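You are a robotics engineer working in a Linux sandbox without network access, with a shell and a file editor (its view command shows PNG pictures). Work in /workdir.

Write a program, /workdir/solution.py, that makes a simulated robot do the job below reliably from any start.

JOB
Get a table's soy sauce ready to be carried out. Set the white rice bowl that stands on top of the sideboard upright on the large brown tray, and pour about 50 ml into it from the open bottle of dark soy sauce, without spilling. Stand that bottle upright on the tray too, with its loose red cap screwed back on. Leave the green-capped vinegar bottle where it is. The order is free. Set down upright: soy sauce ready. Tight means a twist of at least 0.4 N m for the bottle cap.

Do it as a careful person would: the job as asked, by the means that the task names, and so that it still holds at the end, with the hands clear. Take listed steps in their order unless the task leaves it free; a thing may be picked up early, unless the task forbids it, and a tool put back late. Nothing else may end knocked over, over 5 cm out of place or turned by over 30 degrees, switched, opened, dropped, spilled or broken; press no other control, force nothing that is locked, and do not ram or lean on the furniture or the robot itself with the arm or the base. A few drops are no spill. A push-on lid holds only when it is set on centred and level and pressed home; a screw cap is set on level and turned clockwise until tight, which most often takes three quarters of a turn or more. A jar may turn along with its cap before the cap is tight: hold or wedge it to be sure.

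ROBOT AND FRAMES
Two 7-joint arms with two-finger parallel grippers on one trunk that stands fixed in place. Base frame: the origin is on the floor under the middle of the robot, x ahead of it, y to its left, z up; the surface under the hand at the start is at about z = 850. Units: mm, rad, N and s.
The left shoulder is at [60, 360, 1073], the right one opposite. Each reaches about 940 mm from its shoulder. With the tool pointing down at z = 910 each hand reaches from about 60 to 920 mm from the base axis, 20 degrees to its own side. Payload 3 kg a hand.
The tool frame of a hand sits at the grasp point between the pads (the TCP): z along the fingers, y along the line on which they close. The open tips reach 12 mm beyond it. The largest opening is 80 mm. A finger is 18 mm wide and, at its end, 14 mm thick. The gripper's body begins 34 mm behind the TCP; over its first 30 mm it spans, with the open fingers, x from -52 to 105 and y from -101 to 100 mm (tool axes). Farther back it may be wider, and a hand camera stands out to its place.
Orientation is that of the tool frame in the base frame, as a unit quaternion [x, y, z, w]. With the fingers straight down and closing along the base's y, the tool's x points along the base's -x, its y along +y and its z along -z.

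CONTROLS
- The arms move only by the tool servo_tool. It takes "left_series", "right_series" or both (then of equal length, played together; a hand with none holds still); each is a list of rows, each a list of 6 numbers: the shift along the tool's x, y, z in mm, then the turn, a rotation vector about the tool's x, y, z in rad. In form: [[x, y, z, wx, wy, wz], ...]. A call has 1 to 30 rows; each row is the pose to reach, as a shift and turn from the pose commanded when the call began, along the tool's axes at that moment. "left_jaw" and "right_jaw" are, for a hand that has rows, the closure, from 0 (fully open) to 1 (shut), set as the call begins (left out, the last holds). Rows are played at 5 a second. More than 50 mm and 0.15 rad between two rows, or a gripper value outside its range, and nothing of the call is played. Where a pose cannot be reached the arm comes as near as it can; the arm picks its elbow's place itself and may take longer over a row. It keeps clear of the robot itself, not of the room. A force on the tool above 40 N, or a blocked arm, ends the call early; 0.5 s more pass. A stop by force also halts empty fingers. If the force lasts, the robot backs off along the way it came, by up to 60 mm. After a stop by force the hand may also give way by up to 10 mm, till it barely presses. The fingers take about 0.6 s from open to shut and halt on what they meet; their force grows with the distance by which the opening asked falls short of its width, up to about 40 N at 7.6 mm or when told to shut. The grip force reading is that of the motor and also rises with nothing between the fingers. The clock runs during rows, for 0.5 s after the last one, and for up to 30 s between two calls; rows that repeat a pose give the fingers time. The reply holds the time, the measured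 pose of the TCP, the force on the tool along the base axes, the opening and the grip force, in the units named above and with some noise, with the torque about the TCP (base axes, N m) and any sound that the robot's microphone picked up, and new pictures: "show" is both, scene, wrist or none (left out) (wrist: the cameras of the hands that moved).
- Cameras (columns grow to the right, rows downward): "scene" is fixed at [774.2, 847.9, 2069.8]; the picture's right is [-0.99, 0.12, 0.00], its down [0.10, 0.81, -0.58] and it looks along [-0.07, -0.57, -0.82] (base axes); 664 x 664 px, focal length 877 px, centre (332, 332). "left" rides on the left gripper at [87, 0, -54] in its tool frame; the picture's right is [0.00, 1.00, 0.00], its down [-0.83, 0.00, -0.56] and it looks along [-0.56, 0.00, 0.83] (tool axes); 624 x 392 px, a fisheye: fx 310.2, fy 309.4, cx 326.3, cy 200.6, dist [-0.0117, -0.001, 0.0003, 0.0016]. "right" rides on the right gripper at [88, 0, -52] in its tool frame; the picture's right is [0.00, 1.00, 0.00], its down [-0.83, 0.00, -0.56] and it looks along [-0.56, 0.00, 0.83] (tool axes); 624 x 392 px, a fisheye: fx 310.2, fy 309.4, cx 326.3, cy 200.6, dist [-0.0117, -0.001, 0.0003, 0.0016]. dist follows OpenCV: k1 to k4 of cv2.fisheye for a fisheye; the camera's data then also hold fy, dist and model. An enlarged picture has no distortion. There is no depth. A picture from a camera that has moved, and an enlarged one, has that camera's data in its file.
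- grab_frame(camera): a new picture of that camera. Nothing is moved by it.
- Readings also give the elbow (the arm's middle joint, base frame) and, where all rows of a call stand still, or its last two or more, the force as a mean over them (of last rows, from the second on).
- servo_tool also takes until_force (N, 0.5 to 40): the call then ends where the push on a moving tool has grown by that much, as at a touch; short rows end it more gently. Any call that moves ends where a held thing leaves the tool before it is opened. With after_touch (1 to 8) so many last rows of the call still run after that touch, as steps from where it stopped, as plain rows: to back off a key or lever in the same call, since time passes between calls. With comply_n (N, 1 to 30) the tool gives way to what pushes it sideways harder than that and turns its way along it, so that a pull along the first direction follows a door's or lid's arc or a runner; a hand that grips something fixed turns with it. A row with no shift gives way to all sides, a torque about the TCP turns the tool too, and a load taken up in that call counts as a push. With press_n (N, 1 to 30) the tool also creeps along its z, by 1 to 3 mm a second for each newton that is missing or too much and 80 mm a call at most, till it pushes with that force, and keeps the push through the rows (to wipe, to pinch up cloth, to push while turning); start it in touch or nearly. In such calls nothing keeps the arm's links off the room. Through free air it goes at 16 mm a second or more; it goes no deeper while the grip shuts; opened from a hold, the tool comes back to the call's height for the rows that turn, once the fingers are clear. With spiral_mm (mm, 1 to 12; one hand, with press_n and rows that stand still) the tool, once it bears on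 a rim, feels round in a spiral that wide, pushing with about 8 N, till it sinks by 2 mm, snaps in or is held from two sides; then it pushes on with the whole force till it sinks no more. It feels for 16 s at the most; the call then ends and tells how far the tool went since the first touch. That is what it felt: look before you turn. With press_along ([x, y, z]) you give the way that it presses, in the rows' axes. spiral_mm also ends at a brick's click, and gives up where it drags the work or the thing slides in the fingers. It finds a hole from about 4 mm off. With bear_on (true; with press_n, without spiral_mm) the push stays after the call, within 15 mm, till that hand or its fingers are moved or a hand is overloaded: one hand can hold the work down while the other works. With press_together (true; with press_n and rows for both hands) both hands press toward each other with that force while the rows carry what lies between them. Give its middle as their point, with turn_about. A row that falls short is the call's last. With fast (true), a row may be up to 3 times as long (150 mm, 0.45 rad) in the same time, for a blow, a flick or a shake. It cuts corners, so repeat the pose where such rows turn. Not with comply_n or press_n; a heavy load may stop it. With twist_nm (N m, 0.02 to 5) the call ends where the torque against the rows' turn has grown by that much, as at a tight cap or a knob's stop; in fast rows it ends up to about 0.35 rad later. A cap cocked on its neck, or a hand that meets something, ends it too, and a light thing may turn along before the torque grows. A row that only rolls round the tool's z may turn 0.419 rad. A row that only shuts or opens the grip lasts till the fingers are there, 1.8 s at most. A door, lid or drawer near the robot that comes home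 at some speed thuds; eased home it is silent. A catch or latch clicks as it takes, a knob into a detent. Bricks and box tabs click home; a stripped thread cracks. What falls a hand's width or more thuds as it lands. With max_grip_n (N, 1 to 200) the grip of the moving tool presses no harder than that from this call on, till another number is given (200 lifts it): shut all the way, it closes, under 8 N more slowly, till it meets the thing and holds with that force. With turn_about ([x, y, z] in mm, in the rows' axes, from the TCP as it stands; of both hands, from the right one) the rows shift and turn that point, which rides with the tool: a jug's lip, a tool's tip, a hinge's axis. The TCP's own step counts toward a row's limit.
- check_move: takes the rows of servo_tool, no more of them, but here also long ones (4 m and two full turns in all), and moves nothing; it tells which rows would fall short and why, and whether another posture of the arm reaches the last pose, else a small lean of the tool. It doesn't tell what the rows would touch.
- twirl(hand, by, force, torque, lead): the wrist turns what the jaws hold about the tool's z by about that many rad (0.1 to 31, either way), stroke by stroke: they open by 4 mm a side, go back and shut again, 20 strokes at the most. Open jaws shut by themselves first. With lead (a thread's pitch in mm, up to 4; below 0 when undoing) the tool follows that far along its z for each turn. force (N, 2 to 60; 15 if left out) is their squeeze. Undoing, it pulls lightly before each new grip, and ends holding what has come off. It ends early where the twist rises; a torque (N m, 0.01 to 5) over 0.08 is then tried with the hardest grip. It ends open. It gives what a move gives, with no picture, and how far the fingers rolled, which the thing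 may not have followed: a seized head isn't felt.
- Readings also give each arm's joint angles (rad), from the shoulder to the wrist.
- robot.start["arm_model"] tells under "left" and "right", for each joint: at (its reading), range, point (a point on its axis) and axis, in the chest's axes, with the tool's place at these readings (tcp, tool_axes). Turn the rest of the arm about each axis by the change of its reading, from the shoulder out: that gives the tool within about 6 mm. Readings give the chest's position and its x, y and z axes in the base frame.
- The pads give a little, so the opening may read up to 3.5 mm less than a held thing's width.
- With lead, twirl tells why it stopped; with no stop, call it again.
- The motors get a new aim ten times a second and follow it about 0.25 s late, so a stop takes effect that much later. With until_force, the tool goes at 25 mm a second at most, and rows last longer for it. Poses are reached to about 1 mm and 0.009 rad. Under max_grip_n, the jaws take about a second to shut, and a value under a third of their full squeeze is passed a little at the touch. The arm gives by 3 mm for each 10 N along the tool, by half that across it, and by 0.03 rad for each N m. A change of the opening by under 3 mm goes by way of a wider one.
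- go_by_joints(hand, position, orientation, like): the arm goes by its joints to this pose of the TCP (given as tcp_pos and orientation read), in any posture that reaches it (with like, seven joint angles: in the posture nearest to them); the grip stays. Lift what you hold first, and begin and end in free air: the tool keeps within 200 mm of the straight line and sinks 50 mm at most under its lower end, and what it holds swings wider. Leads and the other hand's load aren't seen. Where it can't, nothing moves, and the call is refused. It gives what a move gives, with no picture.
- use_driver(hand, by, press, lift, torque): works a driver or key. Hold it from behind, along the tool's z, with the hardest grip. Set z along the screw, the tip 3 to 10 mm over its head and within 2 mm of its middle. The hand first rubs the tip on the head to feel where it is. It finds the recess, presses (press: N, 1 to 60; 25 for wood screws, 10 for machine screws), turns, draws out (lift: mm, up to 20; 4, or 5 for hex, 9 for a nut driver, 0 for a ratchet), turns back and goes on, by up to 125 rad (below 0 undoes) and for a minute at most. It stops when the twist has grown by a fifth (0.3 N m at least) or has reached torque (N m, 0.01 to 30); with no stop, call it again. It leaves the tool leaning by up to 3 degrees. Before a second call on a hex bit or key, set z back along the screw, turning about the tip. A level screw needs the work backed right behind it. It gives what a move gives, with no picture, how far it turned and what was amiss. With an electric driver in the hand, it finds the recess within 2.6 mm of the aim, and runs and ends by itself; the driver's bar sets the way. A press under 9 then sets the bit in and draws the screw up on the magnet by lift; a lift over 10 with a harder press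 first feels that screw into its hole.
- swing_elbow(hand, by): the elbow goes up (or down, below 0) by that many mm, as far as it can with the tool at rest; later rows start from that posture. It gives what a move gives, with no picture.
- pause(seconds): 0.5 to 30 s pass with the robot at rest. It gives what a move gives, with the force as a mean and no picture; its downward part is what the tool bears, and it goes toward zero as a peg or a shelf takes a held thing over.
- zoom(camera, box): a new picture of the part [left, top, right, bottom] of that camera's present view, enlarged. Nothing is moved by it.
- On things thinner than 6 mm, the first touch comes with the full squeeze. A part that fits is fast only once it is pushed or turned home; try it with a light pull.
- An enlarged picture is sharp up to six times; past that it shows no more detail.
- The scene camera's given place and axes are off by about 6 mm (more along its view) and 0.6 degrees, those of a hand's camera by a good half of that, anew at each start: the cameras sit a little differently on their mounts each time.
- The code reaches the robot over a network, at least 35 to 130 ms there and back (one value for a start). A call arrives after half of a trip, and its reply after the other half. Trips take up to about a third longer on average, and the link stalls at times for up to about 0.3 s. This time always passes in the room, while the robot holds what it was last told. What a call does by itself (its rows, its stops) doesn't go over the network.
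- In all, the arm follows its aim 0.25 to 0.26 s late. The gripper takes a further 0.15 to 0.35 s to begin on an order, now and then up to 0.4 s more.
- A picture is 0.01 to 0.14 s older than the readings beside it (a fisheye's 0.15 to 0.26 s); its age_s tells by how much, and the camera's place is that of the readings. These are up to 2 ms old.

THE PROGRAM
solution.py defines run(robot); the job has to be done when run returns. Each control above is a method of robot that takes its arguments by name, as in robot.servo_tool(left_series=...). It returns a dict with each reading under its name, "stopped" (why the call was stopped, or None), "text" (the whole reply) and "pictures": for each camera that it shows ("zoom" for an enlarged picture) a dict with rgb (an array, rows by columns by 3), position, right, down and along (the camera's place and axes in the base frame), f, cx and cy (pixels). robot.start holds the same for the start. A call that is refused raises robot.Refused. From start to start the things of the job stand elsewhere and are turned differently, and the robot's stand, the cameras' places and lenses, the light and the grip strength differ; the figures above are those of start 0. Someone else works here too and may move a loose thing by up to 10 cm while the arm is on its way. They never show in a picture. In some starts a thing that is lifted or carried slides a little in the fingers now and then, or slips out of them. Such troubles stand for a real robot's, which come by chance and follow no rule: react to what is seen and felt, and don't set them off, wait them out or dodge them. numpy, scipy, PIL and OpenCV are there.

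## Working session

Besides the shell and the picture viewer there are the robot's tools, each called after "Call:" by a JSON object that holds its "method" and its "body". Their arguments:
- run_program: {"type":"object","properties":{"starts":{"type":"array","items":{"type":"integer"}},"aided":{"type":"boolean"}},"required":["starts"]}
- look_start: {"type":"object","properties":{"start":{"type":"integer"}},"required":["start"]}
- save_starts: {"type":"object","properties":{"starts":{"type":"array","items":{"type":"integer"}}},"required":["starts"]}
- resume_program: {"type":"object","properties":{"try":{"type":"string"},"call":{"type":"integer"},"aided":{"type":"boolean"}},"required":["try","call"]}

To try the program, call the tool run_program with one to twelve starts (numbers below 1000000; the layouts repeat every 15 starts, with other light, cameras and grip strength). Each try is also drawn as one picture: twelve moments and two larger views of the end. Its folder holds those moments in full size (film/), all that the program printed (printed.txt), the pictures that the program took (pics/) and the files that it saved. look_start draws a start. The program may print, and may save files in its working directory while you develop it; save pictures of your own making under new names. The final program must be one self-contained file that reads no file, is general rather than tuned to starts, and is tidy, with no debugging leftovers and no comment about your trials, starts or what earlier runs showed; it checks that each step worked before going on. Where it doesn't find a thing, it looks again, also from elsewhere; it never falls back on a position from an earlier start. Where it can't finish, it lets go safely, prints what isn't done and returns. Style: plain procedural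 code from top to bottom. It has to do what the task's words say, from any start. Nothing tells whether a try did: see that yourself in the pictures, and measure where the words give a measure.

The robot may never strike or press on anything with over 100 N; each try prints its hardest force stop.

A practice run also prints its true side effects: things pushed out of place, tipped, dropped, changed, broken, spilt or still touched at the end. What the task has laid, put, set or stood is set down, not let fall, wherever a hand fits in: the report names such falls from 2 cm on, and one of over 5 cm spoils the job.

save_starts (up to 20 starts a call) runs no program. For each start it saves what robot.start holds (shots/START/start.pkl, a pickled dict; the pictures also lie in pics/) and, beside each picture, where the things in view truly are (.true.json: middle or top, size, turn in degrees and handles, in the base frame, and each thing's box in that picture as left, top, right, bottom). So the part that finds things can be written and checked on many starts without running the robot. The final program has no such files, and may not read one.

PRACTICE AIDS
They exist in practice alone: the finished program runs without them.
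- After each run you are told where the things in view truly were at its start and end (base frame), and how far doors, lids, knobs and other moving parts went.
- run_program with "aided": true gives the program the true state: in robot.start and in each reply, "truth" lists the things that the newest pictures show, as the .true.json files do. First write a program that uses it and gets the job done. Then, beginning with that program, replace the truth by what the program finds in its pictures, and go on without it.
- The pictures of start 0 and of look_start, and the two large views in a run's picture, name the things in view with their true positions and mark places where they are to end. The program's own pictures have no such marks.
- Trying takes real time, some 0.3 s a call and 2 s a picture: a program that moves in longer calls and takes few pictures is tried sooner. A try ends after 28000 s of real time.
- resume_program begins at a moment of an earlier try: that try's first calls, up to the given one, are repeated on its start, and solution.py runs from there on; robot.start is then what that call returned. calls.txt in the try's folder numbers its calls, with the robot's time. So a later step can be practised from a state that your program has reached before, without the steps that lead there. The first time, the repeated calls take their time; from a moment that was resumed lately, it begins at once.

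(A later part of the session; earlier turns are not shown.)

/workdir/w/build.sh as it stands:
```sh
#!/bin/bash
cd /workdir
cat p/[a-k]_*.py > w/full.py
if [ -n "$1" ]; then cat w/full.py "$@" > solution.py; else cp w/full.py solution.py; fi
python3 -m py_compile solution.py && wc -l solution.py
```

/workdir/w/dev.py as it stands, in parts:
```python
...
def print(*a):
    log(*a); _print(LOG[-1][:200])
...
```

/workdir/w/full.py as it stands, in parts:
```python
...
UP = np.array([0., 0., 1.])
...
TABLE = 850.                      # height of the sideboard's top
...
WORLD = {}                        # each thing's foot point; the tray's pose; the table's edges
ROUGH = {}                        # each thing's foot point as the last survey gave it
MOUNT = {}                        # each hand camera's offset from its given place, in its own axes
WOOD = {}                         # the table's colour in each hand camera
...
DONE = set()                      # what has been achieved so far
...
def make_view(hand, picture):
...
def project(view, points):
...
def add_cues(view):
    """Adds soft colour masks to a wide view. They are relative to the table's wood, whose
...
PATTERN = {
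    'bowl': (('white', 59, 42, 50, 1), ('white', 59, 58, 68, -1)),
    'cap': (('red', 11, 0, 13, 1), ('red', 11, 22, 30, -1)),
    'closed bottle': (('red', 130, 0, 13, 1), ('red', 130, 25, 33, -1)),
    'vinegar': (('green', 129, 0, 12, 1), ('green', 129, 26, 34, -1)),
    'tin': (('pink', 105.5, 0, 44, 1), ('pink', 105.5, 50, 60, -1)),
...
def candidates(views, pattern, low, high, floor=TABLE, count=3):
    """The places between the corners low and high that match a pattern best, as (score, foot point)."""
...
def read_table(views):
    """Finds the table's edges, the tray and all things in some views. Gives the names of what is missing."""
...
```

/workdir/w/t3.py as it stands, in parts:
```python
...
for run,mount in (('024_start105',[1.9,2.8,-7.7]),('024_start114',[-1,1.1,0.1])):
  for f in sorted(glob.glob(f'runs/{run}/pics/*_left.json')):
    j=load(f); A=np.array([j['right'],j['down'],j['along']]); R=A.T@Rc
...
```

```bash
cd /workdir && cat p/b_arm.py p/c_see.py p/d_fit.py
```

```text
# ---------------------------------------------------------------- the arms

def read_arms(start):
    axes, origin = np.array(start['chest axes'], float).T, np.array(start['chest position'], float)
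    for hand in HANDS:
        model = start['arm_model'][hand]
        axis = np.array(model['axis']) @ axes.T
        axis /= np.linalg.norm(axis, axis=1)[:, None]
        ARM[hand] = dict(at=np.array(model['at']), limits=np.array(model['range']).T, axis=axis,
                         cross=np.array([[[0, -z, y], [z, 0, -x], [-y, x, 0]] for x, y, z in axis]),
                         point=np.array(model['point']) @ axes.T + origin,
                         tcp=axes @ model['tcp'] + origin, tool=axes @ np.array(model['tool_axes']).T)


def forward(hand, q):
    """The tool's place and axes, and each joint's point and axis, at the joint angles q."""
    arm = ARM[hand]
    change = (q - arm['at'])[:, None, None]
    turns = np.eye(3) + np.sin(change) * arm['cross'] + (1 - np.cos(change)) * (arm['cross'] @ arm['cross'])
    R, shift, points, axes = np.eye(3), np.zeros(3), [], []
    for turn, point, axis in zip(turns, arm['point'], arm['axis']):
        points.append(R @ point + shift)
        axes.append(R @ axis)
        R = R @ turn
        shift = points[-1] - R @ point
    return R @ arm['tcp'] + shift, R @ arm['tool'], np.array(points), np.array(axes)


def rotation(vector):
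    return cv2.Rodrigues(np.array(vector, float))[0]


def turn_between(R0, R1):
    """The rotation vector, in base axes, that takes R0 to R1."""
    return cv2.Rodrigues(R1 @ R0.T)[0][:, 0]


def inverse(hand, target, q, margin):
    """Joint angles near q that reach a pose and stay a margin inside their limits, or None."""
    low, high = ARM[hand]['limits'] + [[margin], [-margin]]
    q = np.clip(q, low, high)
    for _ in range(40):
        p, R, points, axes = forward(hand, q)
        error = np.r_[(target[0] - p) / 300, turn_between(R, target[1])]
        if np.linalg.norm(error) < 2e-3:
            return q
        J = np.vstack([np.cross(axes, p - points).T / 300, axes.T])
        for _ in range(2):
            step = J.T @ np.linalg.solve(J @ J.T + 1e-3 * np.eye(6), error)
            J[:, ((q <= low) & (step < 0)) | ((q >= high) & (step > 0))] = 0
        q = np.clip(q + step * min(1, 0.4 / (abs(step).max() + 1e-9)), low, high)
    return None


def frame(azimuth, pitch):
    """Tool axes with the fingers toward an azimuth and pitched down; the camera is on top."""
    z = np.array([math.cos(azimuth) * math.cos(pitch), math.sin(azimuth) * math.cos(pitch), -math.sin(pitch)])
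    x = np.array([math.cos(azimuth) * math.sin(pitch), math.sin(azimuth) * math.sin(pitch), math.cos(pitch)])
    return np.c_[x, np.cross(z, x), z]


def heading(azimuth):
    return np.array([math.cos(azimuth), math.sin(azimuth), 0.])


def posture(hand, target):
    """Joint angles for a pose with the elbow up, or None."""
    if target[1][2, 2] > -0.6:
        return inverse(hand, target, np.array([0.3, 0.4, 0.2, 2.2, 1.4, 1.2, 0.5]), 0.2)
    way = target[0] - ARM[hand]['point'][1]
    swing = math.atan2(way[1], way[0]) * ARM[hand]['axis'][0, 2]
    q = np.array([swing, 0.2, 0., 1.7, 0., 1.2, ARM[hand]['limits'][:, 6].mean()])
    _, R, _, axes = forward(hand, q)
    q[6] += turn_between(R, target[1]) @ axes[6]
    return inverse(hand, target, q, 0.2)


def between(a, b, share):
    return a[0] + share * (b[0] - a[0]), rotation(share * turn_between(a[1], b[1])) @ a[1]


def steps_needed(a, b, shift, turn):
    return max(1, math.ceil(max(np.linalg.norm(b[0] - a[0]) / shift, np.linalg.norm(turn_between(a[1], b[1])) / turn)))


def spread(poses, turn=0.15):
    """Close poses along the straight legs from one pose to the next."""
    path = [poses[0]]
    for a, b in zip(poses, poses[1:]):
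        n = steps_needed(a, b, 20., turn)
        path += [between(a, b, (k + 1) / n) for k in range(n)]
    return path


# ---------------------------------------------------------------- pictures

def make_view(hand, picture):
    axes = np.array([picture['right'], picture['down'], picture['along']], float)
    return dict(hand=hand, rgb=np.asarray(picture['rgb'], np.float32), axes=axes,
                position=np.array(picture['position'], float) + MOUNT[hand] @ axes,
                focal=np.array([picture['f'], picture.get('fy', picture['f'])], float),
                centre=np.array([picture['cx'], picture['cy']], float),
                dist=picture['dist'] if picture.get('model') == 'fisheye' else None)


def project(view, points):
    q = (points - view['position']) @ view['axes'].T
    if view['dist'] is None:
        scale = 1 / np.maximum(q[..., 2], 1e-3)
    else:
        r = np.hypot(q[..., 0], q[..., 1]) + 1e-9
        t = np.arctan2(r, q[..., 2])
        scale = t * np.polyval([*view['dist'][::-1], 1], t * t) / r
    return view['centre'] + view['focal'] * q[..., :2] * scale[..., None]


def sample(image, pixels, outside=0.):
    pixels = pixels.astype(np.float32)
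    return cv2.remap(image, pixels[..., 0], pixels[..., 1], cv2.INTER_LINEAR, borderValue=(outside,) * 4)


def plane(xs, ys, z):
    x, y = np.meshgrid(xs, ys, indexing='ij')
    return np.dstack([x, y, np.full(x.shape, z)])


def ramp(value, zero, one):
    return np.clip((value - zero) / (one - zero), 0, 1)


def add_cues(view):
    """Adds soft colour masks to a wide view. They are relative to the table's wood, whose
    colour is learnt from each camera's first view, so light and colour cast drop out."""
    logs = np.log(cv2.GaussianBlur(view['rgb'], (0, 0), 0.7) + 4)
    colour = np.dstack([logs.mean(2), logs[..., 0] - logs[..., 1], logs[..., 2] - logs[..., 1]])
    if view['hand'] not in WOOD:
        table = plane(np.arange(560, 940, 10.), np.arange(-300, 300, 10.), TABLE)
        WOOD[view['hand']] = np.nanmedian(sample(colour, project(view, table), np.nan), axis=(0, 1))
    light, red, blue = (colour - WOOD[view['hand']]).transpose(2, 0, 1)
    wooden = (abs(red) < 0.05) & (abs(blue) < 0.05) & (abs(light) < 0.7)
    if wooden.mean() > 0.03:
        light = light - np.median(light[wooden])
    grey = ramp(red, -0.08, -0.18)
    view.update(seen=(view['rgb'].sum(2) > 0).astype(np.float32), light=light, grey=grey,
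                white=grey * ramp(light, 0.3, 0.7), dark=ramp(light, -0.2, -0.6),
                red=ramp(red, 0.15, 0.4) * ramp(blue, 0.22, 0.14), reddish=np.clip(red, -0.2, 0.2) * 5,
                pink=ramp(red, 0.08, 0.2) * ramp(blue, 0.12, 0.2), green=ramp(red, -0.35, -0.55) * ramp(blue, 0.05, -0.1),
                yellow=np.clip(-blue, -0.08, 0.15) * 10)
    return view


# ---------------------------------------------------------------- finding things roughly

CELL = 3.
# What each thing looks like: level annuli as (cue, height over the foot, inner radius, outer radius, weight).
PATTERN = {
    'bowl': (('white', 59, 42, 50, 1), ('white', 59, 58, 68, -1)),
    'cap': (('red', 11, 0, 13, 1), ('red', 11, 22, 30, -1)),
    'closed bottle': (('red', 130, 0, 13, 1), ('red', 130, 25, 33, -1)),
    'vinegar': (('green', 129, 0, 12, 1), ('green', 129, 26, 34, -1)),
    'tin': (('pink', 105.5, 0, 44, 1), ('pink', 105.5, 50, 60, -1)),
    'pot': (('white', 190, 90, 110, 0.7), ('white', 190, 125, 140, -0.7),
            ('grey', 25, 90, 110, 1), ('grey', 25, 125, 140, -1)),
    'bottle': (('grey', 15, 0, 20, 0.4), ('grey', 45, 0, 20, 0.4), ('grey', 15, 32, 42, -0.4), ('grey', 45, 32, 42, -0.4),
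               ('dark', 12, 0, 20, 0.3), ('dark', 55, 0, 20, 0.3), ('dark', 30, 32, 42, -0.6),
               ('reddish', 115.5, 11, 16, 0.6), ('reddish', 115.5, 18, 24, -0.6)),
}
PATTERN['capped bottle'] = PATTERN['closed bottle']


def annulus(inner, outer):
    n = int(outer / CELL) + 1
    r = np.hypot(*np.mgrid[-n:n + 1, -n:n + 1]) * CELL
    kernel = ramp(r, inner - CELL, inner) * ramp(r, outer + CELL / 2, outer - CELL / 2)
    return (kernel / kernel.sum()).astype(np.float32)


def candidates(views, pattern, low, high, floor=TABLE, count=3):
    """The places between the corners low and high that match a pattern best, as (score, foot point)."""
    pad = max(part[3] for part in PATTERN[pattern])
    xs, ys = (np.arange(a - pad, b + pad, CELL) for a, b in zip(low, high))
    total, weight = np.zeros((2, len(xs), len(ys)))
    for view in views:
        pixels = {h: project(view, plane(xs, ys, floor + h)) for h in {part[1] for part in PATTERN[pattern]}}
        seen = sample(view['seen'], pixels[max(pixels)])
        weight += seen
        for cue, height, inner, outer, share in PATTERN[pattern]:
            total += seen * share * cv2.filter2D(sample(view[cue], pixels[height]), -1, annulus(inner, outer))
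    feet = plane(xs, ys, floor)
    score = np.where(((feet[..., :2] >= low) & (feet[..., :2] <= high)).all(2), total / np.maximum(weight, 1), -9)
    found = []
    for _ in range(count):
        best = np.unravel_index(score.argmax(), score.shape)
        found.append((score[best], feet[best]))
        score[np.linalg.norm(feet - feet[best], axis=2) < 40] = -9
    return found


def tray_distance(points, half, corner):
    """Signed distance of points (in the tray's axes) from a rounded rectangle."""
    d = abs(points) - (half - corner)
    return np.linalg.norm(np.maximum(d, 0), axis=-1) + np.minimum(d.max(-1), 0) - corner


def turned(yaw):
    return np.array([[math.cos(yaw), -math.sin(yaw)], [math.sin(yaw), math.cos(yaw)]])


def find_tray(views, low, high, yaws):
    """Matches the tray's rim, which is yellower than the wood. Gives score, middle and yaw."""
    cell, n = 4., 70
    xs, ys = (np.arange(a - n * cell, b + n * cell, cell) for a, b in zip(low, high))
    feet = plane(xs, ys, TABLE + 15)
    image = np.zeros(feet.shape[:2], np.float32)
    for view in views:
        flat = sample(view['yellow'], project(view, feet))
        image += np.clip(flat - cv2.GaussianBlur(flat, (0, 0), 4), -0.4, 0.4) / len(views)
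    offsets = np.mgrid[-n:n + 1, -n:n + 1].transpose(1, 2, 0) * cell
    best = (-1., None, None)
    for yaw in yaws:
        d = tray_distance(offsets @ turned(yaw), TRAY_OUTER, 45.)
        band = np.exp(-((d + 12) / 7) ** 2)
        score = cv2.matchTemplate(image, (band / band.sum()).astype(np.float32), cv2.TM_CCORR)
        i, j = np.unravel_index(score.argmax(), score.shape)
        if score[i, j] > best[0]:
            best = (score[i, j], feet[i + n, j + n, :2], yaw)
    return best


def find_edges(views):
    """The table's front edge and the wall, as parallel lines: their normal and both offsets along it."""
    us, vs = np.arange(350, 1200, 2.), np.arange(-250, 450, 10.)
    best = (0., None, None)
    for yaw in np.radians(np.arange(-10, 10.5, 1)):
        points = plane(us, vs, TABLE)
        points[..., :2] = points[..., :2] @ turned(yaw).T
        light = np.concatenate([sample(view['light'], project(view, points)) for view in views], axis=1)
        steps = np.median(light[4:] - light[:-4], axis=1)
        if steps.max() > best[0]:
            best = (steps.max(), yaw, steps)
    _, yaw, steps = best
    middle = us[2:-2]
    wall = middle[np.where(middle > 800, steps, 0).argmax()]
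    front = middle[np.where(middle < wall - 300, steps, 0).argmax()]
    return turned(yaw)[:, 0], front, wall


# ---------------------------------------------------------------- measuring things closely

# The circles (radius, height over the foot) whose outline is fitted.
OUTLINE = {
    'bowl': ((53.5, 58.5), (49, 37), (42.8, 23), (34, 10), (23, 0)),
    'bottle': ((15.15, RING_HEIGHT - 0.5), (15.15, RING_HEIGHT + 0.2)),
    'cap': ((15, 0), (15, 15), (14.2, 16)),
    'cap rim': ((15, 0), (15, 1)),
    'capped bottle': ((15.15, RING_HEIGHT - 0.5), (15, SEATED - 1), (14.2, SEATED)),
    'closed bottle': ((15.15, RING_HEIGHT - 0.5), (15, CLOSED - 1), (14.2, CLOSED)),
}


def outline(view, shape, foot, R):
    """Points of a shape (relative to its foot) evenly spread along its outline in a view,
    and the outline's outward normals there. Stretches that show badly are left out."""
    a = np.linspace(0, 2 * math.pi, 96, endpoint=False)
    model = np.concatenate([np.c_[r * np.cos(a), r * np.sin(a), np.full(len(a), h)] for r, h in OUTLINE[shape]])
    pixels = project(view, foot + model @ R.T)
    hull = cv2.convexHull(pixels.astype(np.float32), returnPoints=False)[:, 0]
    hull = np.r_[hull, hull[0]]
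    length = np.r_[0, np.cumsum(np.linalg.norm(np.diff(pixels[hull], axis=0), axis=1))]
    at = np.linspace(0, length[-1], 90, endpoint=False)
    points = np.stack([np.interp(at, length, model[hull, k]) for k in range(3)], axis=1)
    pixels = project(view, foot + points @ R.T)
    along = np.roll(pixels, -1, axis=0) - np.roll(pixels, 1, axis=0)
    normals = np.c_[along[:, 1], -along[:, 0]] / np.linalg.norm(along, axis=1)[:, None]
    normals *= np.sign(np.sum(normals * (pixels - pixels.mean(0))))
    good = ((pixels > 4) & (pixels < np.array(view['rgb'].shape[1::-1]) - 5)).all(1)
    if shape == 'bowl':
        good &= points[:, 2] > 55
    if shape in ('bottle', 'cap rim'):
        eye = ((view['position'] - foot) @ R)[:2]
        good &= points[:, :2] @ eye / np.linalg.norm(eye) > (-5 if shape == 'bottle' else 5)
    return points[good] @ R.T, normals[good]


def fit_outline(view, shape, foot, R=np.eye(3), reach=8.):
    """Shifts a shape till its outline lies on the picture's edges. Gives its
    foot point and the share of the outline that was found."""
    rgb = cv2.GaussianBlur(view['rgb'], (0, 0), 1.)
    if shape == 'bowl':
        image = np.log(rgb[..., 2] + 20)
    else:
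        image = (rgb[..., 0] - rgb[..., 1]) / (rgb[..., 0] + rgb[..., 1] + 30) * 2
    share = 0.
    for reach in (reach, reach / 2, 1.5, 1.):
        points, normals = outline(view, shape, foot, R)
        if len(points) < 15:
            return foot, 0.
        scale = view['focal'][0] / np.linalg.norm(foot + points.mean(0) - view['position'])
        pixels = project(view, foot + points)
        offsets = np.arange(-reach * scale - 4, reach * scale + 4, 0.25)
        profile = sample(image, pixels[:, None] + offsets[:, None] * normals[:, None], np.nan)
        fall = np.nan_to_num(profile[:, :-12] - profile[:, 12:])
        edges = pixels + offsets[6 + fall.argmax(1), None] * normals
        strong = fall.max(1) > 0.04
        if strong.sum() < 15:
            return foot, 0.

        def misfit(shift):
            return np.sum((project(view, foot + shift + points) - edges) * normals, axis=1)[strong] / scale
        fit = least_squares(misfit, np.zeros(3), loss='cauchy', f_scale=max(reach / 8, 0.5 / scale))
        foot, share = foot + fit.x, np.sum(abs(fit.fun) < max(0.35, 1 / scale)) / len(points)
    return foot, share
```

```bash
cd /workdir && cat p/e_clear.py p/i_pour.py p/j_cap.py
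```

```text
# ---------------------------------------------------------------- keeping clear of things

def block(xs, ys, zs):
    lines = [np.linspace(a, b, 2 + int(abs(b - a) / 26)) for a, b in (xs, ys, zs)]
    return np.stack(np.meshgrid(*lines), -1).reshape(-1, 3)


# Points that fill the gripper's body, its mount, the camera and the wrist, in tool axes.
HAND_BODY = np.concatenate([
    block((-20, 20), (-101, 101), (-34, -45)), block((-32, 32), (-101, 101), (-60, -100)),
    block((-40, 40), (-101, 101), (-110, -155)), block((-42, 42), (-42, 42), (-175, -250)),
    block((-52, -29), (-16, 16), (-42, -78)), block((70, 105), (-14, 14), (-36, -72)),
    block((35, 70), (-8, 8), (-55, -90))])


@functools.cache
def hand_shape(opening):
    half = opening / 2
    return np.concatenate([HAND_BODY] + [block((-10, 10), (side * half, side * (half + thick)), zs)
                                         for side in (-1, 1) for thick, zs in ((14, (12, -8)), (30, (-20, -34)))])


def loaded_shape(grip):
    radius, height = BULK[grip['name']]
    load = np.array([radius * heading(a) + z * UP for a in np.arange(12) * math.pi / 6 for z in (0, height / 2, height)])
    return np.concatenate([hand_shape(grip['opening']), grip['foot'] + load @ grip['axes'].T])


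def arm_balls(hand, q):
    """Centres and radii of balls that cover the forearm with its housing on the inner side (the first nine) and the hand."""
    p, R, points, axes = forward(hand, q)
    forearm = np.linspace(points[3], points[5], 6)
    housing = forearm[3:] + axes[5] * (70 if hand == 'right' else -70)
    on_hand = np.array([[0, 0, -207], [0, 60, -125], [0, -60, -125], [0, 60, -65], [0, -60, -65], [87, 0, -54]])
    return np.r_[forearm, housing, p + on_hand @ R.T], np.array([62] * 9 + [55, 50, 50, 45, 45, 20])


def in_tray_axes(points):
    middle, yaw = WORLD['tray']
    return (points[..., :2] - middle) @ turned(yaw)


def inside_tray(foot):
    """How far a point lies inside the tray's flat floor; below zero outside it."""
    return -tray_distance(in_tray_axes(foot), TRAY_FLAT, 20.)


def on_floor(point):
    return np.r_[point[:2], TABLE + (TRAY_FLOOR if inside_tray(point) > 0 else 0.)]


def gaps(points, skip=None, hand=None):
    """Each point's distance from the wall, the tray's rim, the things and the other arm.
    Till the table has been looked over, all of it counts as taken."""
    def solid(aside, top):
        above = points[:, 2] - top
        return np.hypot(np.maximum(aside, 0), np.maximum(above, 0)) + np.minimum(np.maximum(aside, above), 0)
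    found = [points[:, 2] - TABLE - BULK['pot'][1]]
    if 'tray' in WORLD:
        normal, front, wall = WORLD['edges']
        depth = points[:, :2] @ normal
        rim = np.maximum(tray_distance(in_tray_axes(points), TRAY_OUTER, 45.), inside_tray(points))
        found = [wall - depth, solid(rim, TABLE + TRAY_RIM), np.maximum(points[:, 1] - SEEN_Y[0], front - depth)]
    for name, (radius, height) in BULK.items():
        if name != skip and name in WORLD:
            found.append(solid(np.linalg.norm(points[:, :2] - WORLD[name][:2], axis=1) - radius, WORLD[name][2] + height))
    if hand:
        other = HANDS[hand == 'left']
        centres, radii = arm_balls(other, joints(other))
        found.append((cdist(points, centres) - radii).min(1))
    return np.min(found, axis=0)


def room(hand, poses, shape, skip=None):
    """The least clearance of a hand's shape on its way through some poses."""
    return gaps(np.concatenate([p + shape @ R.T for p, R in spread(poses)]), skip, hand).min()


def forearm_clear(hand, postures, skip=None):
    balls = np.concatenate([arm_balls(hand, q)[0][:9] for q in postures])
    return min(gaps(balls, skip, hand).min(), balls[:, 2].min() - TABLE) > 75


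def follow(hand, poses, q, skip=None):
    """The joint angles after moving through some poses from q; None if the arm can't do it."""
    postures = []
    for target in spread(poses)[1:]:
        q = inverse(hand, target, q, 0.08)
        if q is None:
            return None
        postures.append(q)
    return q if forearm_clear(hand, postures, skip) else None


def raised(target, level):
    return np.r_[target[0][:2], max(level, target[0][2])], target[1]


def safe_level(R):
    """The TCP height at which the whole hand is above the bottles."""
    return TABLE + 158 - (hand_shape(80) @ R[2]).min()


def route(hand, start, goal, q, shape, skip):
    """A way across that is only as high as what lies under it demands, so that a thing
    that slips doesn't fall far. Gives its poses and the last joint angles, or None."""
    line, lifts = spread([(np.r_[p[:2], min(start[0][2], goal[0][2])], R) for p, R in (start, goal)]), []
    for p, R in line:
        lifts.append(next((lift for lift in range(0, 320, 8) if gaps(p + lift * UP + shape @ R.T, skip, hand).min() > 18), None))
        if lifts[-1] is None:
            return None
    way = [(p + lift * UP, R) for (p, R), lift in zip(line, maximum_filter1d(lifts, 3))] + [goal]
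    q = follow(hand, [start] + way, q, skip) if room(hand, way, shape, skip) > 5 else None
    return None if q is None else (way, q)


# ---------------------------------------------------------------- pouring

# The bowl's inner wall as (radius, height over its foot), and the bottle's outer wall likewise.
BOWL_INSIDE = np.array([(20, 8.5), (28.5, 11), (32.5, 14.3), (35.6, 18), (38.7, 22.6), (42.6, 30), (45.7, 37), (47.8, 47.5)])
BOTTLE_SIDE = np.array([(25, 0), (25, 81), (13, 112), (15, 115), (12, BOTTLE_HEIGHT)])
LOOK_TILT, FIRST_TILT, LAST_TILT = rad(54), rad(70), rad(102)
FLOW = 6.2 / rad(1)               # ml that leave the bottle for each further rad of tilt


def pour_pose(grip, bowl, azimuth, tilt):
    """The hand's pose with the bottle tilted and its lip over the bowl, as low as the rim allows.
    Up to LOOK_TILT the whole bottle stays above the rim, beyond it only the part over the bowl."""
    axes = rotation(azimuth * UP) @ rotation([0, tilt, 0])
    heights = np.linspace(0, BOTTLE_HEIGHT, 60)
    side = np.c_[np.interp(heights, *BOTTLE_SIDE.T[::-1]), np.zeros(60), heights] @ axes.T
    lip, side = side[-1], side - side[-1]
    span = 52 + 90 * ramp(tilt, LOOK_TILT + rad(14), LOOK_TILT)
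    height = 9 - side[side @ heading(azimuth) > -span, 2].min()
    return grip_pose(grip, bowl + (BOWL_HEIGHT + height) * UP - 8 * heading(azimuth) - lip, azimuth, tilt)


def way_to_pour(hand, grip, start, q):
    """A route to over the bowl and an azimuth from which the bottle can be tilted all the way, or None."""
    for azimuth in np.radians([-90, -105, -75, -120]):
        path = [pour_pose(grip, WORLD['bowl'], azimuth, tilt) for tilt in np.linspace(0, LAST_TILT, 12)]
        if room(hand, path, hand_shape(grip['width']), 'bottle') > 8:
            way = route(hand, start, path[0], q, loaded_shape(grip), 'bottle')
            if way and follow(hand, path, way[1], 'bottle') is not None:
                return way[0], azimuth
    return None


def pool_volume(view, bowl, azimuth):
    """The millilitres in the bowl, from the height at which its inner wall turns from dark to white."""
    heights = np.arange(BOWL_INSIDE[0, 1], BOWL_INSIDE[-1, 1], 0.1)
    radii = np.interp(heights, *BOWL_INSIDE.T[::-1])
    angles = azimuth + math.pi + np.radians(np.r_[-100:-34:3, 35:101:3])
    wall = bowl + np.array([radii[:, None] * heading(a) + heights[:, None] * UP for a in angles])
    shade = sample(view['rgb'][..., 2].copy(), project(view, wall), np.nan)
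    shade = shade[np.isfinite(shade).mean(1) > 0.6]
    if len(shade) < 8:
        raise Trouble('the inside of the bowl is not in view')
    dark = shade < 0.55 * np.nanmedian(shade[:, heights > 35], axis=1)[:, None]
    wet = dark.sum(0) > 0.5 * np.isfinite(shade).sum(0)
    level = np.cumsum(np.r_[0, 2 * wet - 1]).argmax()
    return math.pi * np.sum(radii[:level] ** 2) * 0.1 / 1000


def bottle_tilt():
    return math.acos(min(1., (pose('left')[1] @ GRIP['left']['axes'])[2, 2]))


def tilt_bottle(robot, azimuth, end, step, dwell=1):
    """Tilts the bottle about its lip by a step a row, the last 6 degrees upward more slowly. Gives the view then."""
    tilts = [bottle_tilt()]
    while tilts[-1] != end:
        limit = rad(0.7) if 0 < end - tilts[-1] < rad(6) else step
        tilts.append(np.clip(end, tilts[-1] - limit, tilts[-1] + limit))
    tilts = tilts[1:] + [end] * dwell
    for k in range(0, len(tilts), 30):
        poses = [pour_pose(GRIP['left'], WORLD['bowl'], azimuth, tilt) for tilt in tilts[k:k + 30]]
        reply = play_through(robot, 'left', poses, show='wrist' if k + 30 >= len(tilts) else 'none')
    return make_view('left', reply['pictures']['left'])


def read_bowl(robot, view, azimuth):
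    """Checks in the pouring hand's view that bottle and bowl are where they should be. Gives the millilitres."""
    if not check_bottle(robot, view):
        raise Trouble('the bottle has shifted in the fingers')
    bowl, share = fit_outline(view, 'bowl', WORLD['bowl'])
    if share < 0.4 or np.linalg.norm(bowl - WORLD['bowl']) > 12:
        raise Trouble('the bowl is not under the bottle')
    WORLD['bowl'] = on_floor(bowl)
    return pool_volume(view, bowl, azimuth)


def pour(robot, azimuth):
    """Tilts the bottle on till it runs, and then pours smaller and smaller portions. After each the
    bottle is tilted back, as only a pool at rest can be measured well. Gives the millilitres."""
    def tilt_and_read(*how):
        return read_bowl(robot, tilt_bottle(robot, azimuth, *how), azimuth)

    volume, tilt, running = tilt_and_read(LOOK_TILT, rad(3)), FIRST_TILT, False
    while volume < WANTED - 2.5 and tilt < LAST_TILT:
        lacking = WANTED - volume
        step = min(lacking, 4 + 0.6 * lacking) / FLOW
        tilt += step if running else min(step, rad(2.5))
        if running:
            tilt_and_read(tilt - rad(6), rad(3))
        running |= abs(tilt_and_read(tilt, rad(3), 14 if running else 4) - volume) > 1
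        if running:
            tilt_bottle(robot, azimuth, tilt - rad(14), rad(4), 10)
            volume = np.mean([tilt_and_read(tilt - rad(14), rad(4)) for _ in range(2)])
    return volume


# ---------------------------------------------------------------- the cap

STROKE = rad(30)                  # the screwing hand turns this far to either side of the holding hand's line
LEAD = 3. / (2 * math.pi)         # mm that the cap sinks for each rad


def cap_grips(leans=LEANS):
    return top_grips('cap', CAP_HEIGHT, leans)


def neck_grips():
    return top_grips('bottle', BOTTLE_HEIGHT - 3, (0, -20, -40), 23.)


def closed_bottle_grips():
    return top_grips('bottle', CLOSED - 6, LEANS)


def over_bottle(foot, height, azimuth):
    return foot + height * UP, frame(azimuth, rad(90))


def capping_grip(foot, least=5.):
    """A grip with which the left hand can hold the bottle at a place while the right one caps it, or None."""
    for grip, _ in usable('left', holding_grips(), foot, least):
        above = [over_bottle(foot, height, grip['azimuth'] + turn)
                 for height in (CLOSED, HOVER + 50) for turn in (-rad(55), rad(55))]
        if room(None, above[:2], hand_shape(80), 'bottle') > 20 and all(posture('right', at) is not None for at in above):
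            return grip
    return None


def capping_spots():
    """Spots where the bottle doesn't bar the way to the cap, can be capped, and can be picked up from above."""
    places = list(itertools.islice(table_places('bottle', [560., -80.], 110.), 40))
    spots, bottle, cap = [], WORLD.pop('bottle'), WORLD.get('cap')
    on_cap = [] if cap is None else [grip for grip, _ in itertools.islice(usable('right', cap_grips(), cap, 3.), 4)]
    for least, foot in itertools.product((18., 10.), places):
        WORLD['bottle'] = foot + least * UP
        if len(spots) == 8 or (on_cap and not any(usable('right', on_cap, cap, 3.))):
            continue
        grip = capping_grip(foot, least)
        if grip and (cap is None or np.linalg.norm(foot - cap) > 120) and any(usable('left', closed_bottle_grips(), foot)):
            spots += [(foot, grip['azimuth']), (foot, grip['azimuth'] - rad(15))]
    WORLD['bottle'] = bottle
    return spots


def way_over_bottle(hand, grip, start, q):
    """A route that brings the cap over the bottle, and the azimuth at which it arrives, or None."""
    for azimuth in np.radians([-75, -120, -165, -30]):
        goal, end = (grip_pose(grip, WORLD['bottle'] + (top - CAP_HEIGHT) * UP, azimuth) for top in (HOVER, CLOSED))
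        way = route(hand, start, goal, q, loaded_shape(grip), 'cap')
        if way and follow(hand, [goal, end], way[1]) is not None and room(hand, [end], hand_shape(50), 'bottle') > 15:
            return way[0], azimuth
    return None


def check_cap(robot):
    """Measures by its lower rim how the cap sits in the right hand."""
    grip = GRIP['right']
    p, R = pose('right')
    foot = p + R @ grip['foot']
    foot, share = fit_outline(closer(robot, wide_view(robot, 'right'), 'cap', foot), 'cap rim', foot)
    if share < 0.6:
        raise Trouble('the cap does not sit well in the fingers')
    grip['foot'] = R.T @ (foot - p)


def seat_cap(robot, azimuth):
    """Lines the carried cap up with the neck and lowers it till it sits on the thread. Where it
    lands on the neck's lip instead, it is lifted and tried again, farther and farther to the side."""
    grip = GRIP['right']
    for k in range(24):
        if k % 6 == 0:
            glide(robot, 'right', grip_pose(grip, WORLD['bottle'] + (HOVER - CAP_HEIGHT) * UP, azimuth))
            locate(robot, 'right', 'bottle')
            check_cap(robot)
            glide(robot, 'right', grip_pose(grip, WORLD['bottle'] + (HOVER - CAP_HEIGHT) * UP, azimuth))
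        aside = 0.4 * math.sqrt(k) * heading(k * rad(137.5))
        glide(robot, 'right', grip_pose(grip, WORLD['bottle'] + aside + (BOTTLE_HEIGHT + 5) * UP, azimuth), within=0.8)
        felt = feel_down(robot, 'right', 21, 4.)
        p, R = pose('right')
        if felt and (p + R @ grip['foot'] - WORLD['bottle'])[2] + CAP_HEIGHT < SEATED + 4:
            return
    raise Trouble('the cap does not go onto the neck')


def twist():
    """The torque between the two hands about the upright, in the screwing sense."""
    return (STATE['right_moment'][2] - STATE['left_moment'][2]) / 2


def screw_cap(robot, line):
    """Turns the seated cap clockwise, stroke by stroke, and then gently on till it is tight.
    A cap that jams at the very beginning sits askew, and is turned back first."""
    def grip_anew():
        set_jaw(robot, 'right', 40)
        top = max(SEATED - LEAD * sum(TURNS), CLOSED)
        start, goal = pose('right'), over_bottle(WORLD['bottle'], top, line + STROKE)
        play(robot, 'right', [between(start, goal, min(k / 8, 1)) for k in range(1, 11)], until_force=6.)
        glide(robot, 'right', goal, within=1.)
        set_jaw(robot, 'right', 0)
        if not gripping('right'):
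            raise Trouble('the cap is not between the fingers')

    def jams(by):
        p, R = pose('right')
        poses = [(p - (np.sign(by) + LEAD * turn) * UP, rotation(-turn * UP) @ R) for turn in np.linspace(0, by, 9)]
        stopped = play(robot, 'right', poses, twist_nm=0.3 if by > 0 else 1.)['stopped']
        TURNS.append(-turn_between(R, pose('right')[1])[2])
        return stopped

    for _ in range(14):
        grip_anew()
        if jams(2 * STROKE):
            if sum(TURNS) > 2:
                break
            jams(-TURNS[-1] - STROKE)
    else:
        raise Trouble('the cap does not screw down')
    grip_anew()
    twists = []
    while len(twists) < 28 and max(twists, default=0) < TIGHT:
        p, R = pose('right')
        play(robot, 'right', [(p, rotation(-rad(2) * UP) @ R)] * 2)
        twists.append(twist())
        if sum(value > 0.47 for value in twists) == 5:
            break
    if max(twists) < 0.45:
        raise Trouble('the cap does not get tight')
```

```bash
cd /workdir && ls runs | tail -30 && ls runs/027_start125 runs/027_start125/pics | head -40 && cat w/t5.py && cat w/dev.py
```

```text
022_start110
022_start111
022_start112
022_start113
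022_start114
022_start115
022_start116
023_start105
023_start107
023_start114
024_start105
024_start107
024_start114
024_start117
024_start118
024_start119
025_start107
026_start107
027_start105
027_start107
027_start114
027_start119
027_start120
027_start121
027_start122
027_start123
027_start124
027_start125
027_start126
027_start127
runs/027_start125:
calls.txt
film
film.png
log.txt
pics
printed.txt
saved.pkl
solution.py

runs/027_start125/pics:
000_left.json
000_left.png
000_right.json
000_right.png
000_scene.json
000_scene.png
006_left.json
006_left.png
008_left.json
008_left.png
013_right.json
013_right.png
015_right.json
015_right.png
022_left.json
022_left.png
023_zoom.json
023_zoom.png
025_left.json
025_left.png
026_zoom.json
026_zoom.png
034_left.json
034_left.png
036_left.json
036_left.png
041_right.json
041_right.png
043_right.json
import json,glob,sys
from PIL import Image
exec(open('w/full.py').read())
np.set_printoptions(precision=1,suppress=True,linewidth=200)
MOUNT.update(left=np.zeros(3),right=np.zeros(3))
def load(f):
    j=json.load(open(f)); j['rgb']=np.array(Image.open(f.replace('json','png')).convert('RGB')); return j
P=lambda x,y:np.array([x,y,850.])
W=dict(vinegar=P(871,-178),tin=P(875,-30))
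for f in sorted(glob.glob('runs/024_start114/pics/*_right.json'))[1:6]:
    v=add_cues(make_view('right',load(f)))
    print(f,v['position'],[(n,candidates([v], n, W[n][:2] - 110, W[n][:2] + 110, count=2)) for n in W])


# ================= dev wrapper
import pickle, time, traceback
np.set_printoptions(precision=1, suppress=True, linewidth=200)
TRUTH = {}
SAVED = []
NAMES = {'rice bowl': 'bowl', 'soy sauce bottle': 'bottle', 'vinegar bottle': 'vinegar', 'tea tin': 'tin', 'canteen tray': 'tray'}
class Spy:
    def __init__(s, robot):
        s.r = robot; s.start = robot.start; s.Refused = robot.Refused; s.n = 0; s.note(robot.start)
    def note(s, reply):
        for t in reply.get('truth') or []:
            n = NAMES.get(t['name'])
            if t['name'] == 'bottle cap' and 'centre' in t:
                v = TRUTH.get('vinegar')
                if not (v and np.linalg.norm(np.array(t['centre'][:2]) - v['centre'][:2]) < 15) and not (v is None and t['centre'][2] > 900): n = 'cap'
            if n and 'centre' in t:
                o = TRUTH.get(n); held = [g['name'] for g in GRIP.values()]
                if o and n not in held and not (n == 'cap' and 'cap on' in DONE) and (np.linalg.norm(np.subtract(o['centre'], t['centre'])) > 4 or abs(o.get('tilt', 0) - t.get('tilt', 0)) > 3) and not o.get('held'):
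                    log('  JUMP', n, o['centre'], '->', t['centre'], 'tilt', t.get('tilt'))
                TRUTH[n] = dict(t, held=n in held)
        for g in GRIP.values():
            if g['name'] in TRUTH: TRUTH[g['name']]['held'] = True
    def __getattr__(s, name):
        f = getattr(s.r, name)
        def call(**k):
            reply = f(**k); s.n += 1; s.note(reply)
            if reply.get('stopped'): log('  stopped:', str(reply['stopped'])[:110])
            t = reply.get('text', '')
            for h in CARRYING:
                if name == 'servo_tool': log('    carry', h, GRIP[h]['name'], 'tcp', reply[h + '_tcp_pos'], 'w', reply[h + '_width'], 'gf', reply[h + '_grasp_force'], 'F', reply[h + '_contact_force'], 'M', reply[h + '_moment'], 'rows', len(k.get(h + '_series', [])),
                    [l for l in t.split('\n') if not l.startswith(('t:', 'left', 'right', 'chest', 'stops', 'hardest', 'truth'))])
            for line in t.split('\n'):
                if 'sound' in line.lower() or 'microphone' in line.lower(): log('  heard:', line[:140])
            return reply
        return call
SPY = [None]
T0 = time.time()
LOG = []
_print = print
def log(*a):
    LOG.append('[%d t%.0f] ' % (SPY[0].n if SPY[0] else 0, STATE.get('t', 0)) + ' '.join(map(str, a)))
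    if 'JUMP' in LOG[-1] or 'heard' in LOG[-1]: _print(LOG[-1])
def print(*a):
    log(*a); _print(LOG[-1][:200])
def terr(name, foot):
    t = TRUTH.get(name)
    return '' if not t else 'err %s tilt %s' % (np.array(foot[:2]) - t['centre'][:2], t.get('tilt'))
def wrap(name, after=None, before=None):
    f = globals()[name]
    def g(*a, **k):
        if before: before(*a, **k)
        r = f(*a, **k)
        if after: after(r, *a, **k)
        return r
    globals()[name] = g
LASTFIT = [None]
def _fit(r, view, shape, foot, R=None, **k):
    LASTFIT[0] = r
    if r[1] > 0.5 and (R is None or view['dist'] is None):
        v = {k: view[k] for k in ('hand', 'axes', 'position', 'focal', 'centre', 'dist')}; v['rgb'] = view['rgb'].astype(np.uint8)
        SAVED.append(dict(kind='fit', view=v, shape=shape, foot=r[0], R=R, mount=MOUNT[view['hand']].copy(), n=SPY[0].n, pose=pose(view['hand']), truth=dict(TRUTH)))
wrap('fit_outline', _fit)
wrap('read_table', lambda r, v: log('table', r, 'edges', WORLD['edges'][1:], 'tray', WORLD['tray'][0], round(math.degrees(WORLD['tray'][1])), terr('tray', WORLD['tray'][0]), '|', '; '.join('%s %s %s' % (n, WORLD[n][:2], terr(n, WORLD[n])[:18]) for n in BULK if n in WORLD)))
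wrap('locate', lambda r, robot, hand, name: log('locate', hand, name, r[0], 'share %.2f' % LASTFIT[0][1], terr(name, r[0])))
wrap('calibrate', lambda r, robot, hand, name, az: log('mount', hand, MOUNT[hand], WORLD[name], terr(name, WORLD[name])))
OLD = [None]
def _seat_before(hand): OLD[0] = GRIP[hand]['foot'].copy()
def _seat(hand, always):
    g = GRIP[hand]; p, R = pose(hand); old = OLD[0]
    if always or np.linalg.norm(g['foot'] - old) > 1: log('seat', hand, g['name'], 'share %.2f' % LASTFIT[0][1], 'shift', g['foot'] - old, 'foot', p + R @ g['foot'], 'est tilt %.1f' % math.degrees(math.acos(min(1, (R @ g['axes'])[2, 2]))), terr(g['name'], p + R @ g['foot']), 'w', STATE[hand + '_width'])
wrap('check_bottle', lambda r, robot, view=None: _seat('left', view is None), lambda *a: _seat_before('left'))
wrap('check_cap', lambda r, robot: _seat('right', True), lambda *a: _seat_before('right'))
wrap('take', lambda r, robot, hand, g: log('took', hand, g['name'], 'w', STATE[hand + '_width'], 'F', STATE[hand + '_contact_force']),
     lambda robot, hand, g: log('take', hand, g['name'], 'az %d' % math.degrees(g['azimuth'])))
wrap('tray_moved', lambda r, *a: log('tray_moved', r))
wrap('feel_down', lambda r, robot, hand, *a: log('felt', r, 'foot', pose(hand)[0] + pose(hand)[1] @ GRIP[hand]['foot'], 'F', STATE[hand + '_contact_force']))
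def _bowl(r, robot, view, az):
    p, R = pose('left'); tilt = math.degrees(math.acos((R @ GRIP['left']['axes'])[2, 2]))
    log('pour tilt %.1f vol %.1f share %.2f' % (tilt, r, LASTFIT[0][1]), LASTFIT[0][0], 'true tilt', TRUTH.get('bottle', {}).get('tilt'))
    v = dict(view); v['rgb'] = v['rgb'].astype(np.uint8)
    SAVED.append(dict(view=v, bowl=LASTFIT[0][0], az=az, tilt=tilt, vol=r, t=STATE['t'], pose=(p, R), grip=dict(GRIP['left']), n=SPY[0].n))
wrap('read_bowl', _bowl)
wrap('twist', lambda r: log('turned %d twist %.2f' % (math.degrees(sum(TURNS)), r), 'L', STATE['left_moment'], 'F', STATE['right_contact_force']))
def _carry(robot, hand, way): log('carry plan', GRIP[hand]['name'], pose(hand)[0], way[-1][0], [round(w[0][2]) for w in way])
wrap('carry', None, _carry)
_cn = check_neighbours
def check_neighbours(view):
    old = {n: WORLD[n] for n in ('tin', 'vinegar') if n in WORLD}; _cn(view)
    for n in old:
        if old[n] is not WORLD[n]: print('NEIGHBOUR', n, old[n], WORLD[n], terr(n, WORLD[n]))
for _n in ('bring_bowl', 'pour_sauce', 'put_cap_on', 'tighten_cap', 'bring_bottle', 'screw_cap'):
    wrap(_n, None, lambda *a, _n=_n: log('==', _n))
_run = run
def run(robot):
    SPY[0] = Spy(robot)
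    try:
        _run(SPY[0])
    except Exception:
        _print(traceback.format_exc()[-1500:])
    log('end', DONE)
    open('log.txt', 'w').write('\n'.join(LOG) + '\n')
    pickle.dump(SAVED, open('saved.pkl', 'wb'))
```

```bash
cd /workdir && bash w/build.sh && cat > w/t7.py <<'EOF'
import json,glob,sys,re
from PIL import Image
exec(open('w/full.py').read())
np.set_printoptions(precision=0,suppress=True,linewidth=200)
def load(f):
    j=json.load(open(f)); j['rgb']=np.array(Image.open(f.replace('json','png')).convert('RGB')); return j
for run_ in sys.argv[1:]:
    for t in (WORLD,WOOD,DONE,ROUGH): t.clear()
    MOUNT.update(left=np.zeros(3),right=np.zeros(3))
    fs=[f for f in sorted(glob.glob(run_+'/pics/*_left.json')+glob.glob(run_+'/pics/*_right.json')) if '/000_' not in f]
    hand=lambda f:'left' if 'left' in f else 'right'
    views=[add_cues(make_view(hand(f),load(f))) for f in fs[:4]]
    read_table(views)
    for f in fs[4:]:
        v=add_cues(make_view(hand(f),load(f)))
        if v['position'][2] < TABLE+150: continue
        for name in ('tin','vinegar'):
            if name not in WORLD: continue
            (stayed,_),(score,foot)=(candidates([v],name,WORLD[name][:2]-r,WORLD[name][:2]+r,count=1)[0] for r in (20,110))
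            top=WORLD[name]+PATTERN[name][0][1]*UP
            d=v['position']-top; el=math.degrees(math.asin(d[2]/np.linalg.norm(d)))
            d2=v['position']-(foot+PATTERN[name][0][1]*UP); el2=math.degrees(math.asin(d2[2]/np.linalg.norm(d2)))
            print(f[5:],name,'h %.0f el %.0f el2 %.0f stayed %.2f score %.2f off %.0f'%(v['position'][2]-TABLE,el,el2,stayed,score,np.linalg.norm((foot-WORLD[name])[:2])),project(v,top),'FALSE' if score>max(.6,1.5*stayed) else '',flush=True)
EOF
nproc; ls -d runs/027_* runs/024_* | xargs -P 2 -n 9 sh -c 'OMP_NUM_THREADS=1 python3 w/t7.py "$@" > w/t7_$$.txt' _ ; cat w/t7_*.txt > w/t7.txt; rm w/t7_*.txt; wc -l w/t7.txt; grep FALSE w/t7.txt | awk '$4>215' | head -50
```

```text
1411 solution.py
2
1584 w/t7.txt
024_start105/pics/281_left.json vinegar h 223 el 14 el2 16 stayed 0.00 score 0.81 off 48 [126. 380.] FALSE
024_start118/pics/022_left.json vinegar h 232 el 18 el2 20 stayed 0.15 score 0.68 off 31 [312. 398.] FALSE
027_start123/pics/104_left.json vinegar h 235 el 10 el2 11 stayed 0.46 score 0.70 off 35 [100. 390.] FALSE
027_start127/pics/055_left.json tin h 236 el 12 el2 13 stayed 0.32 score 0.63 off 45 [ 71. 364.] FALSE
```

```bash
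cd /workdir && python3 - <<'EOF'
import re,numpy as np
rows=[]
for l in open('w/t7.txt'):
    m=re.match(r'(\S+) (\S+) h (\S+) el (\S+) el2 (\S+) stayed (\S+) score (\S+) off (\S+) \[\s*(\S+)\s+(\S+?)\s*\]',l)
    rows.append((m[1],m[2],*map(float,m.groups()[2:])))
for name in ('tin','vinegar'):
  for lo,hi in ((0,20),(20,25),(25,30),(30,40),(40,50),(50,91)):
    r=[x for x in rows if x[1]==name and lo<=min(x[3],x[4])<hi]
    if not r: continue
    ins=[x for x in r if 20<x[8]<604 and 20<x[9]<372]
    st=np.array([x[5] for x in ins]) if ins else np.array([np.nan])
    print(name,lo,hi,len(r),'in view',len(ins),'stayed pct',np.percentile(st,[0,5,50]).round(2),'max ratio',max(x[6]/max(x[5],0.4) for x in r))
EOF
```

```text
tin 0 20 423 in view 100 stayed pct [0.11 0.49 0.66] max ratio 1.7249999999999999
tin 20 25 112 in view 38 stayed pct [0.35 0.52 0.61] max ratio 1.1355932203389831
tin 25 30 97 in view 74 stayed pct [0.43 0.61 0.76] max ratio 1.0606060606060606
tin 30 40 134 in view 127 stayed pct [0.36 0.68 0.8 ] max ratio 1.0
tin 40 50 26 in view 26 stayed pct [0.52 0.53 0.85] max ratio 1.0
vinegar 0 20 453 in view 69 stayed pct [0.   0.   0.81] max ratio 2.090909090909091
vinegar 20 25 129 in view 51 stayed pct [0.3  0.34 0.85] max ratio 1.25
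vinegar 25 30 64 in view 50 stayed pct [0.25 0.4  0.86] max ratio 1.0119047619047619
vinegar 30 40 104 in view 101 stayed pct [0.87 0.91 0.95] max ratio 1.0
vinegar 40 50 31 in view 27 stayed pct [0.97 0.98 0.99] max ratio 1.0
vinegar 50 91 11 in view 11 stayed pct [1. 1. 1.] max ratio 1.0
```

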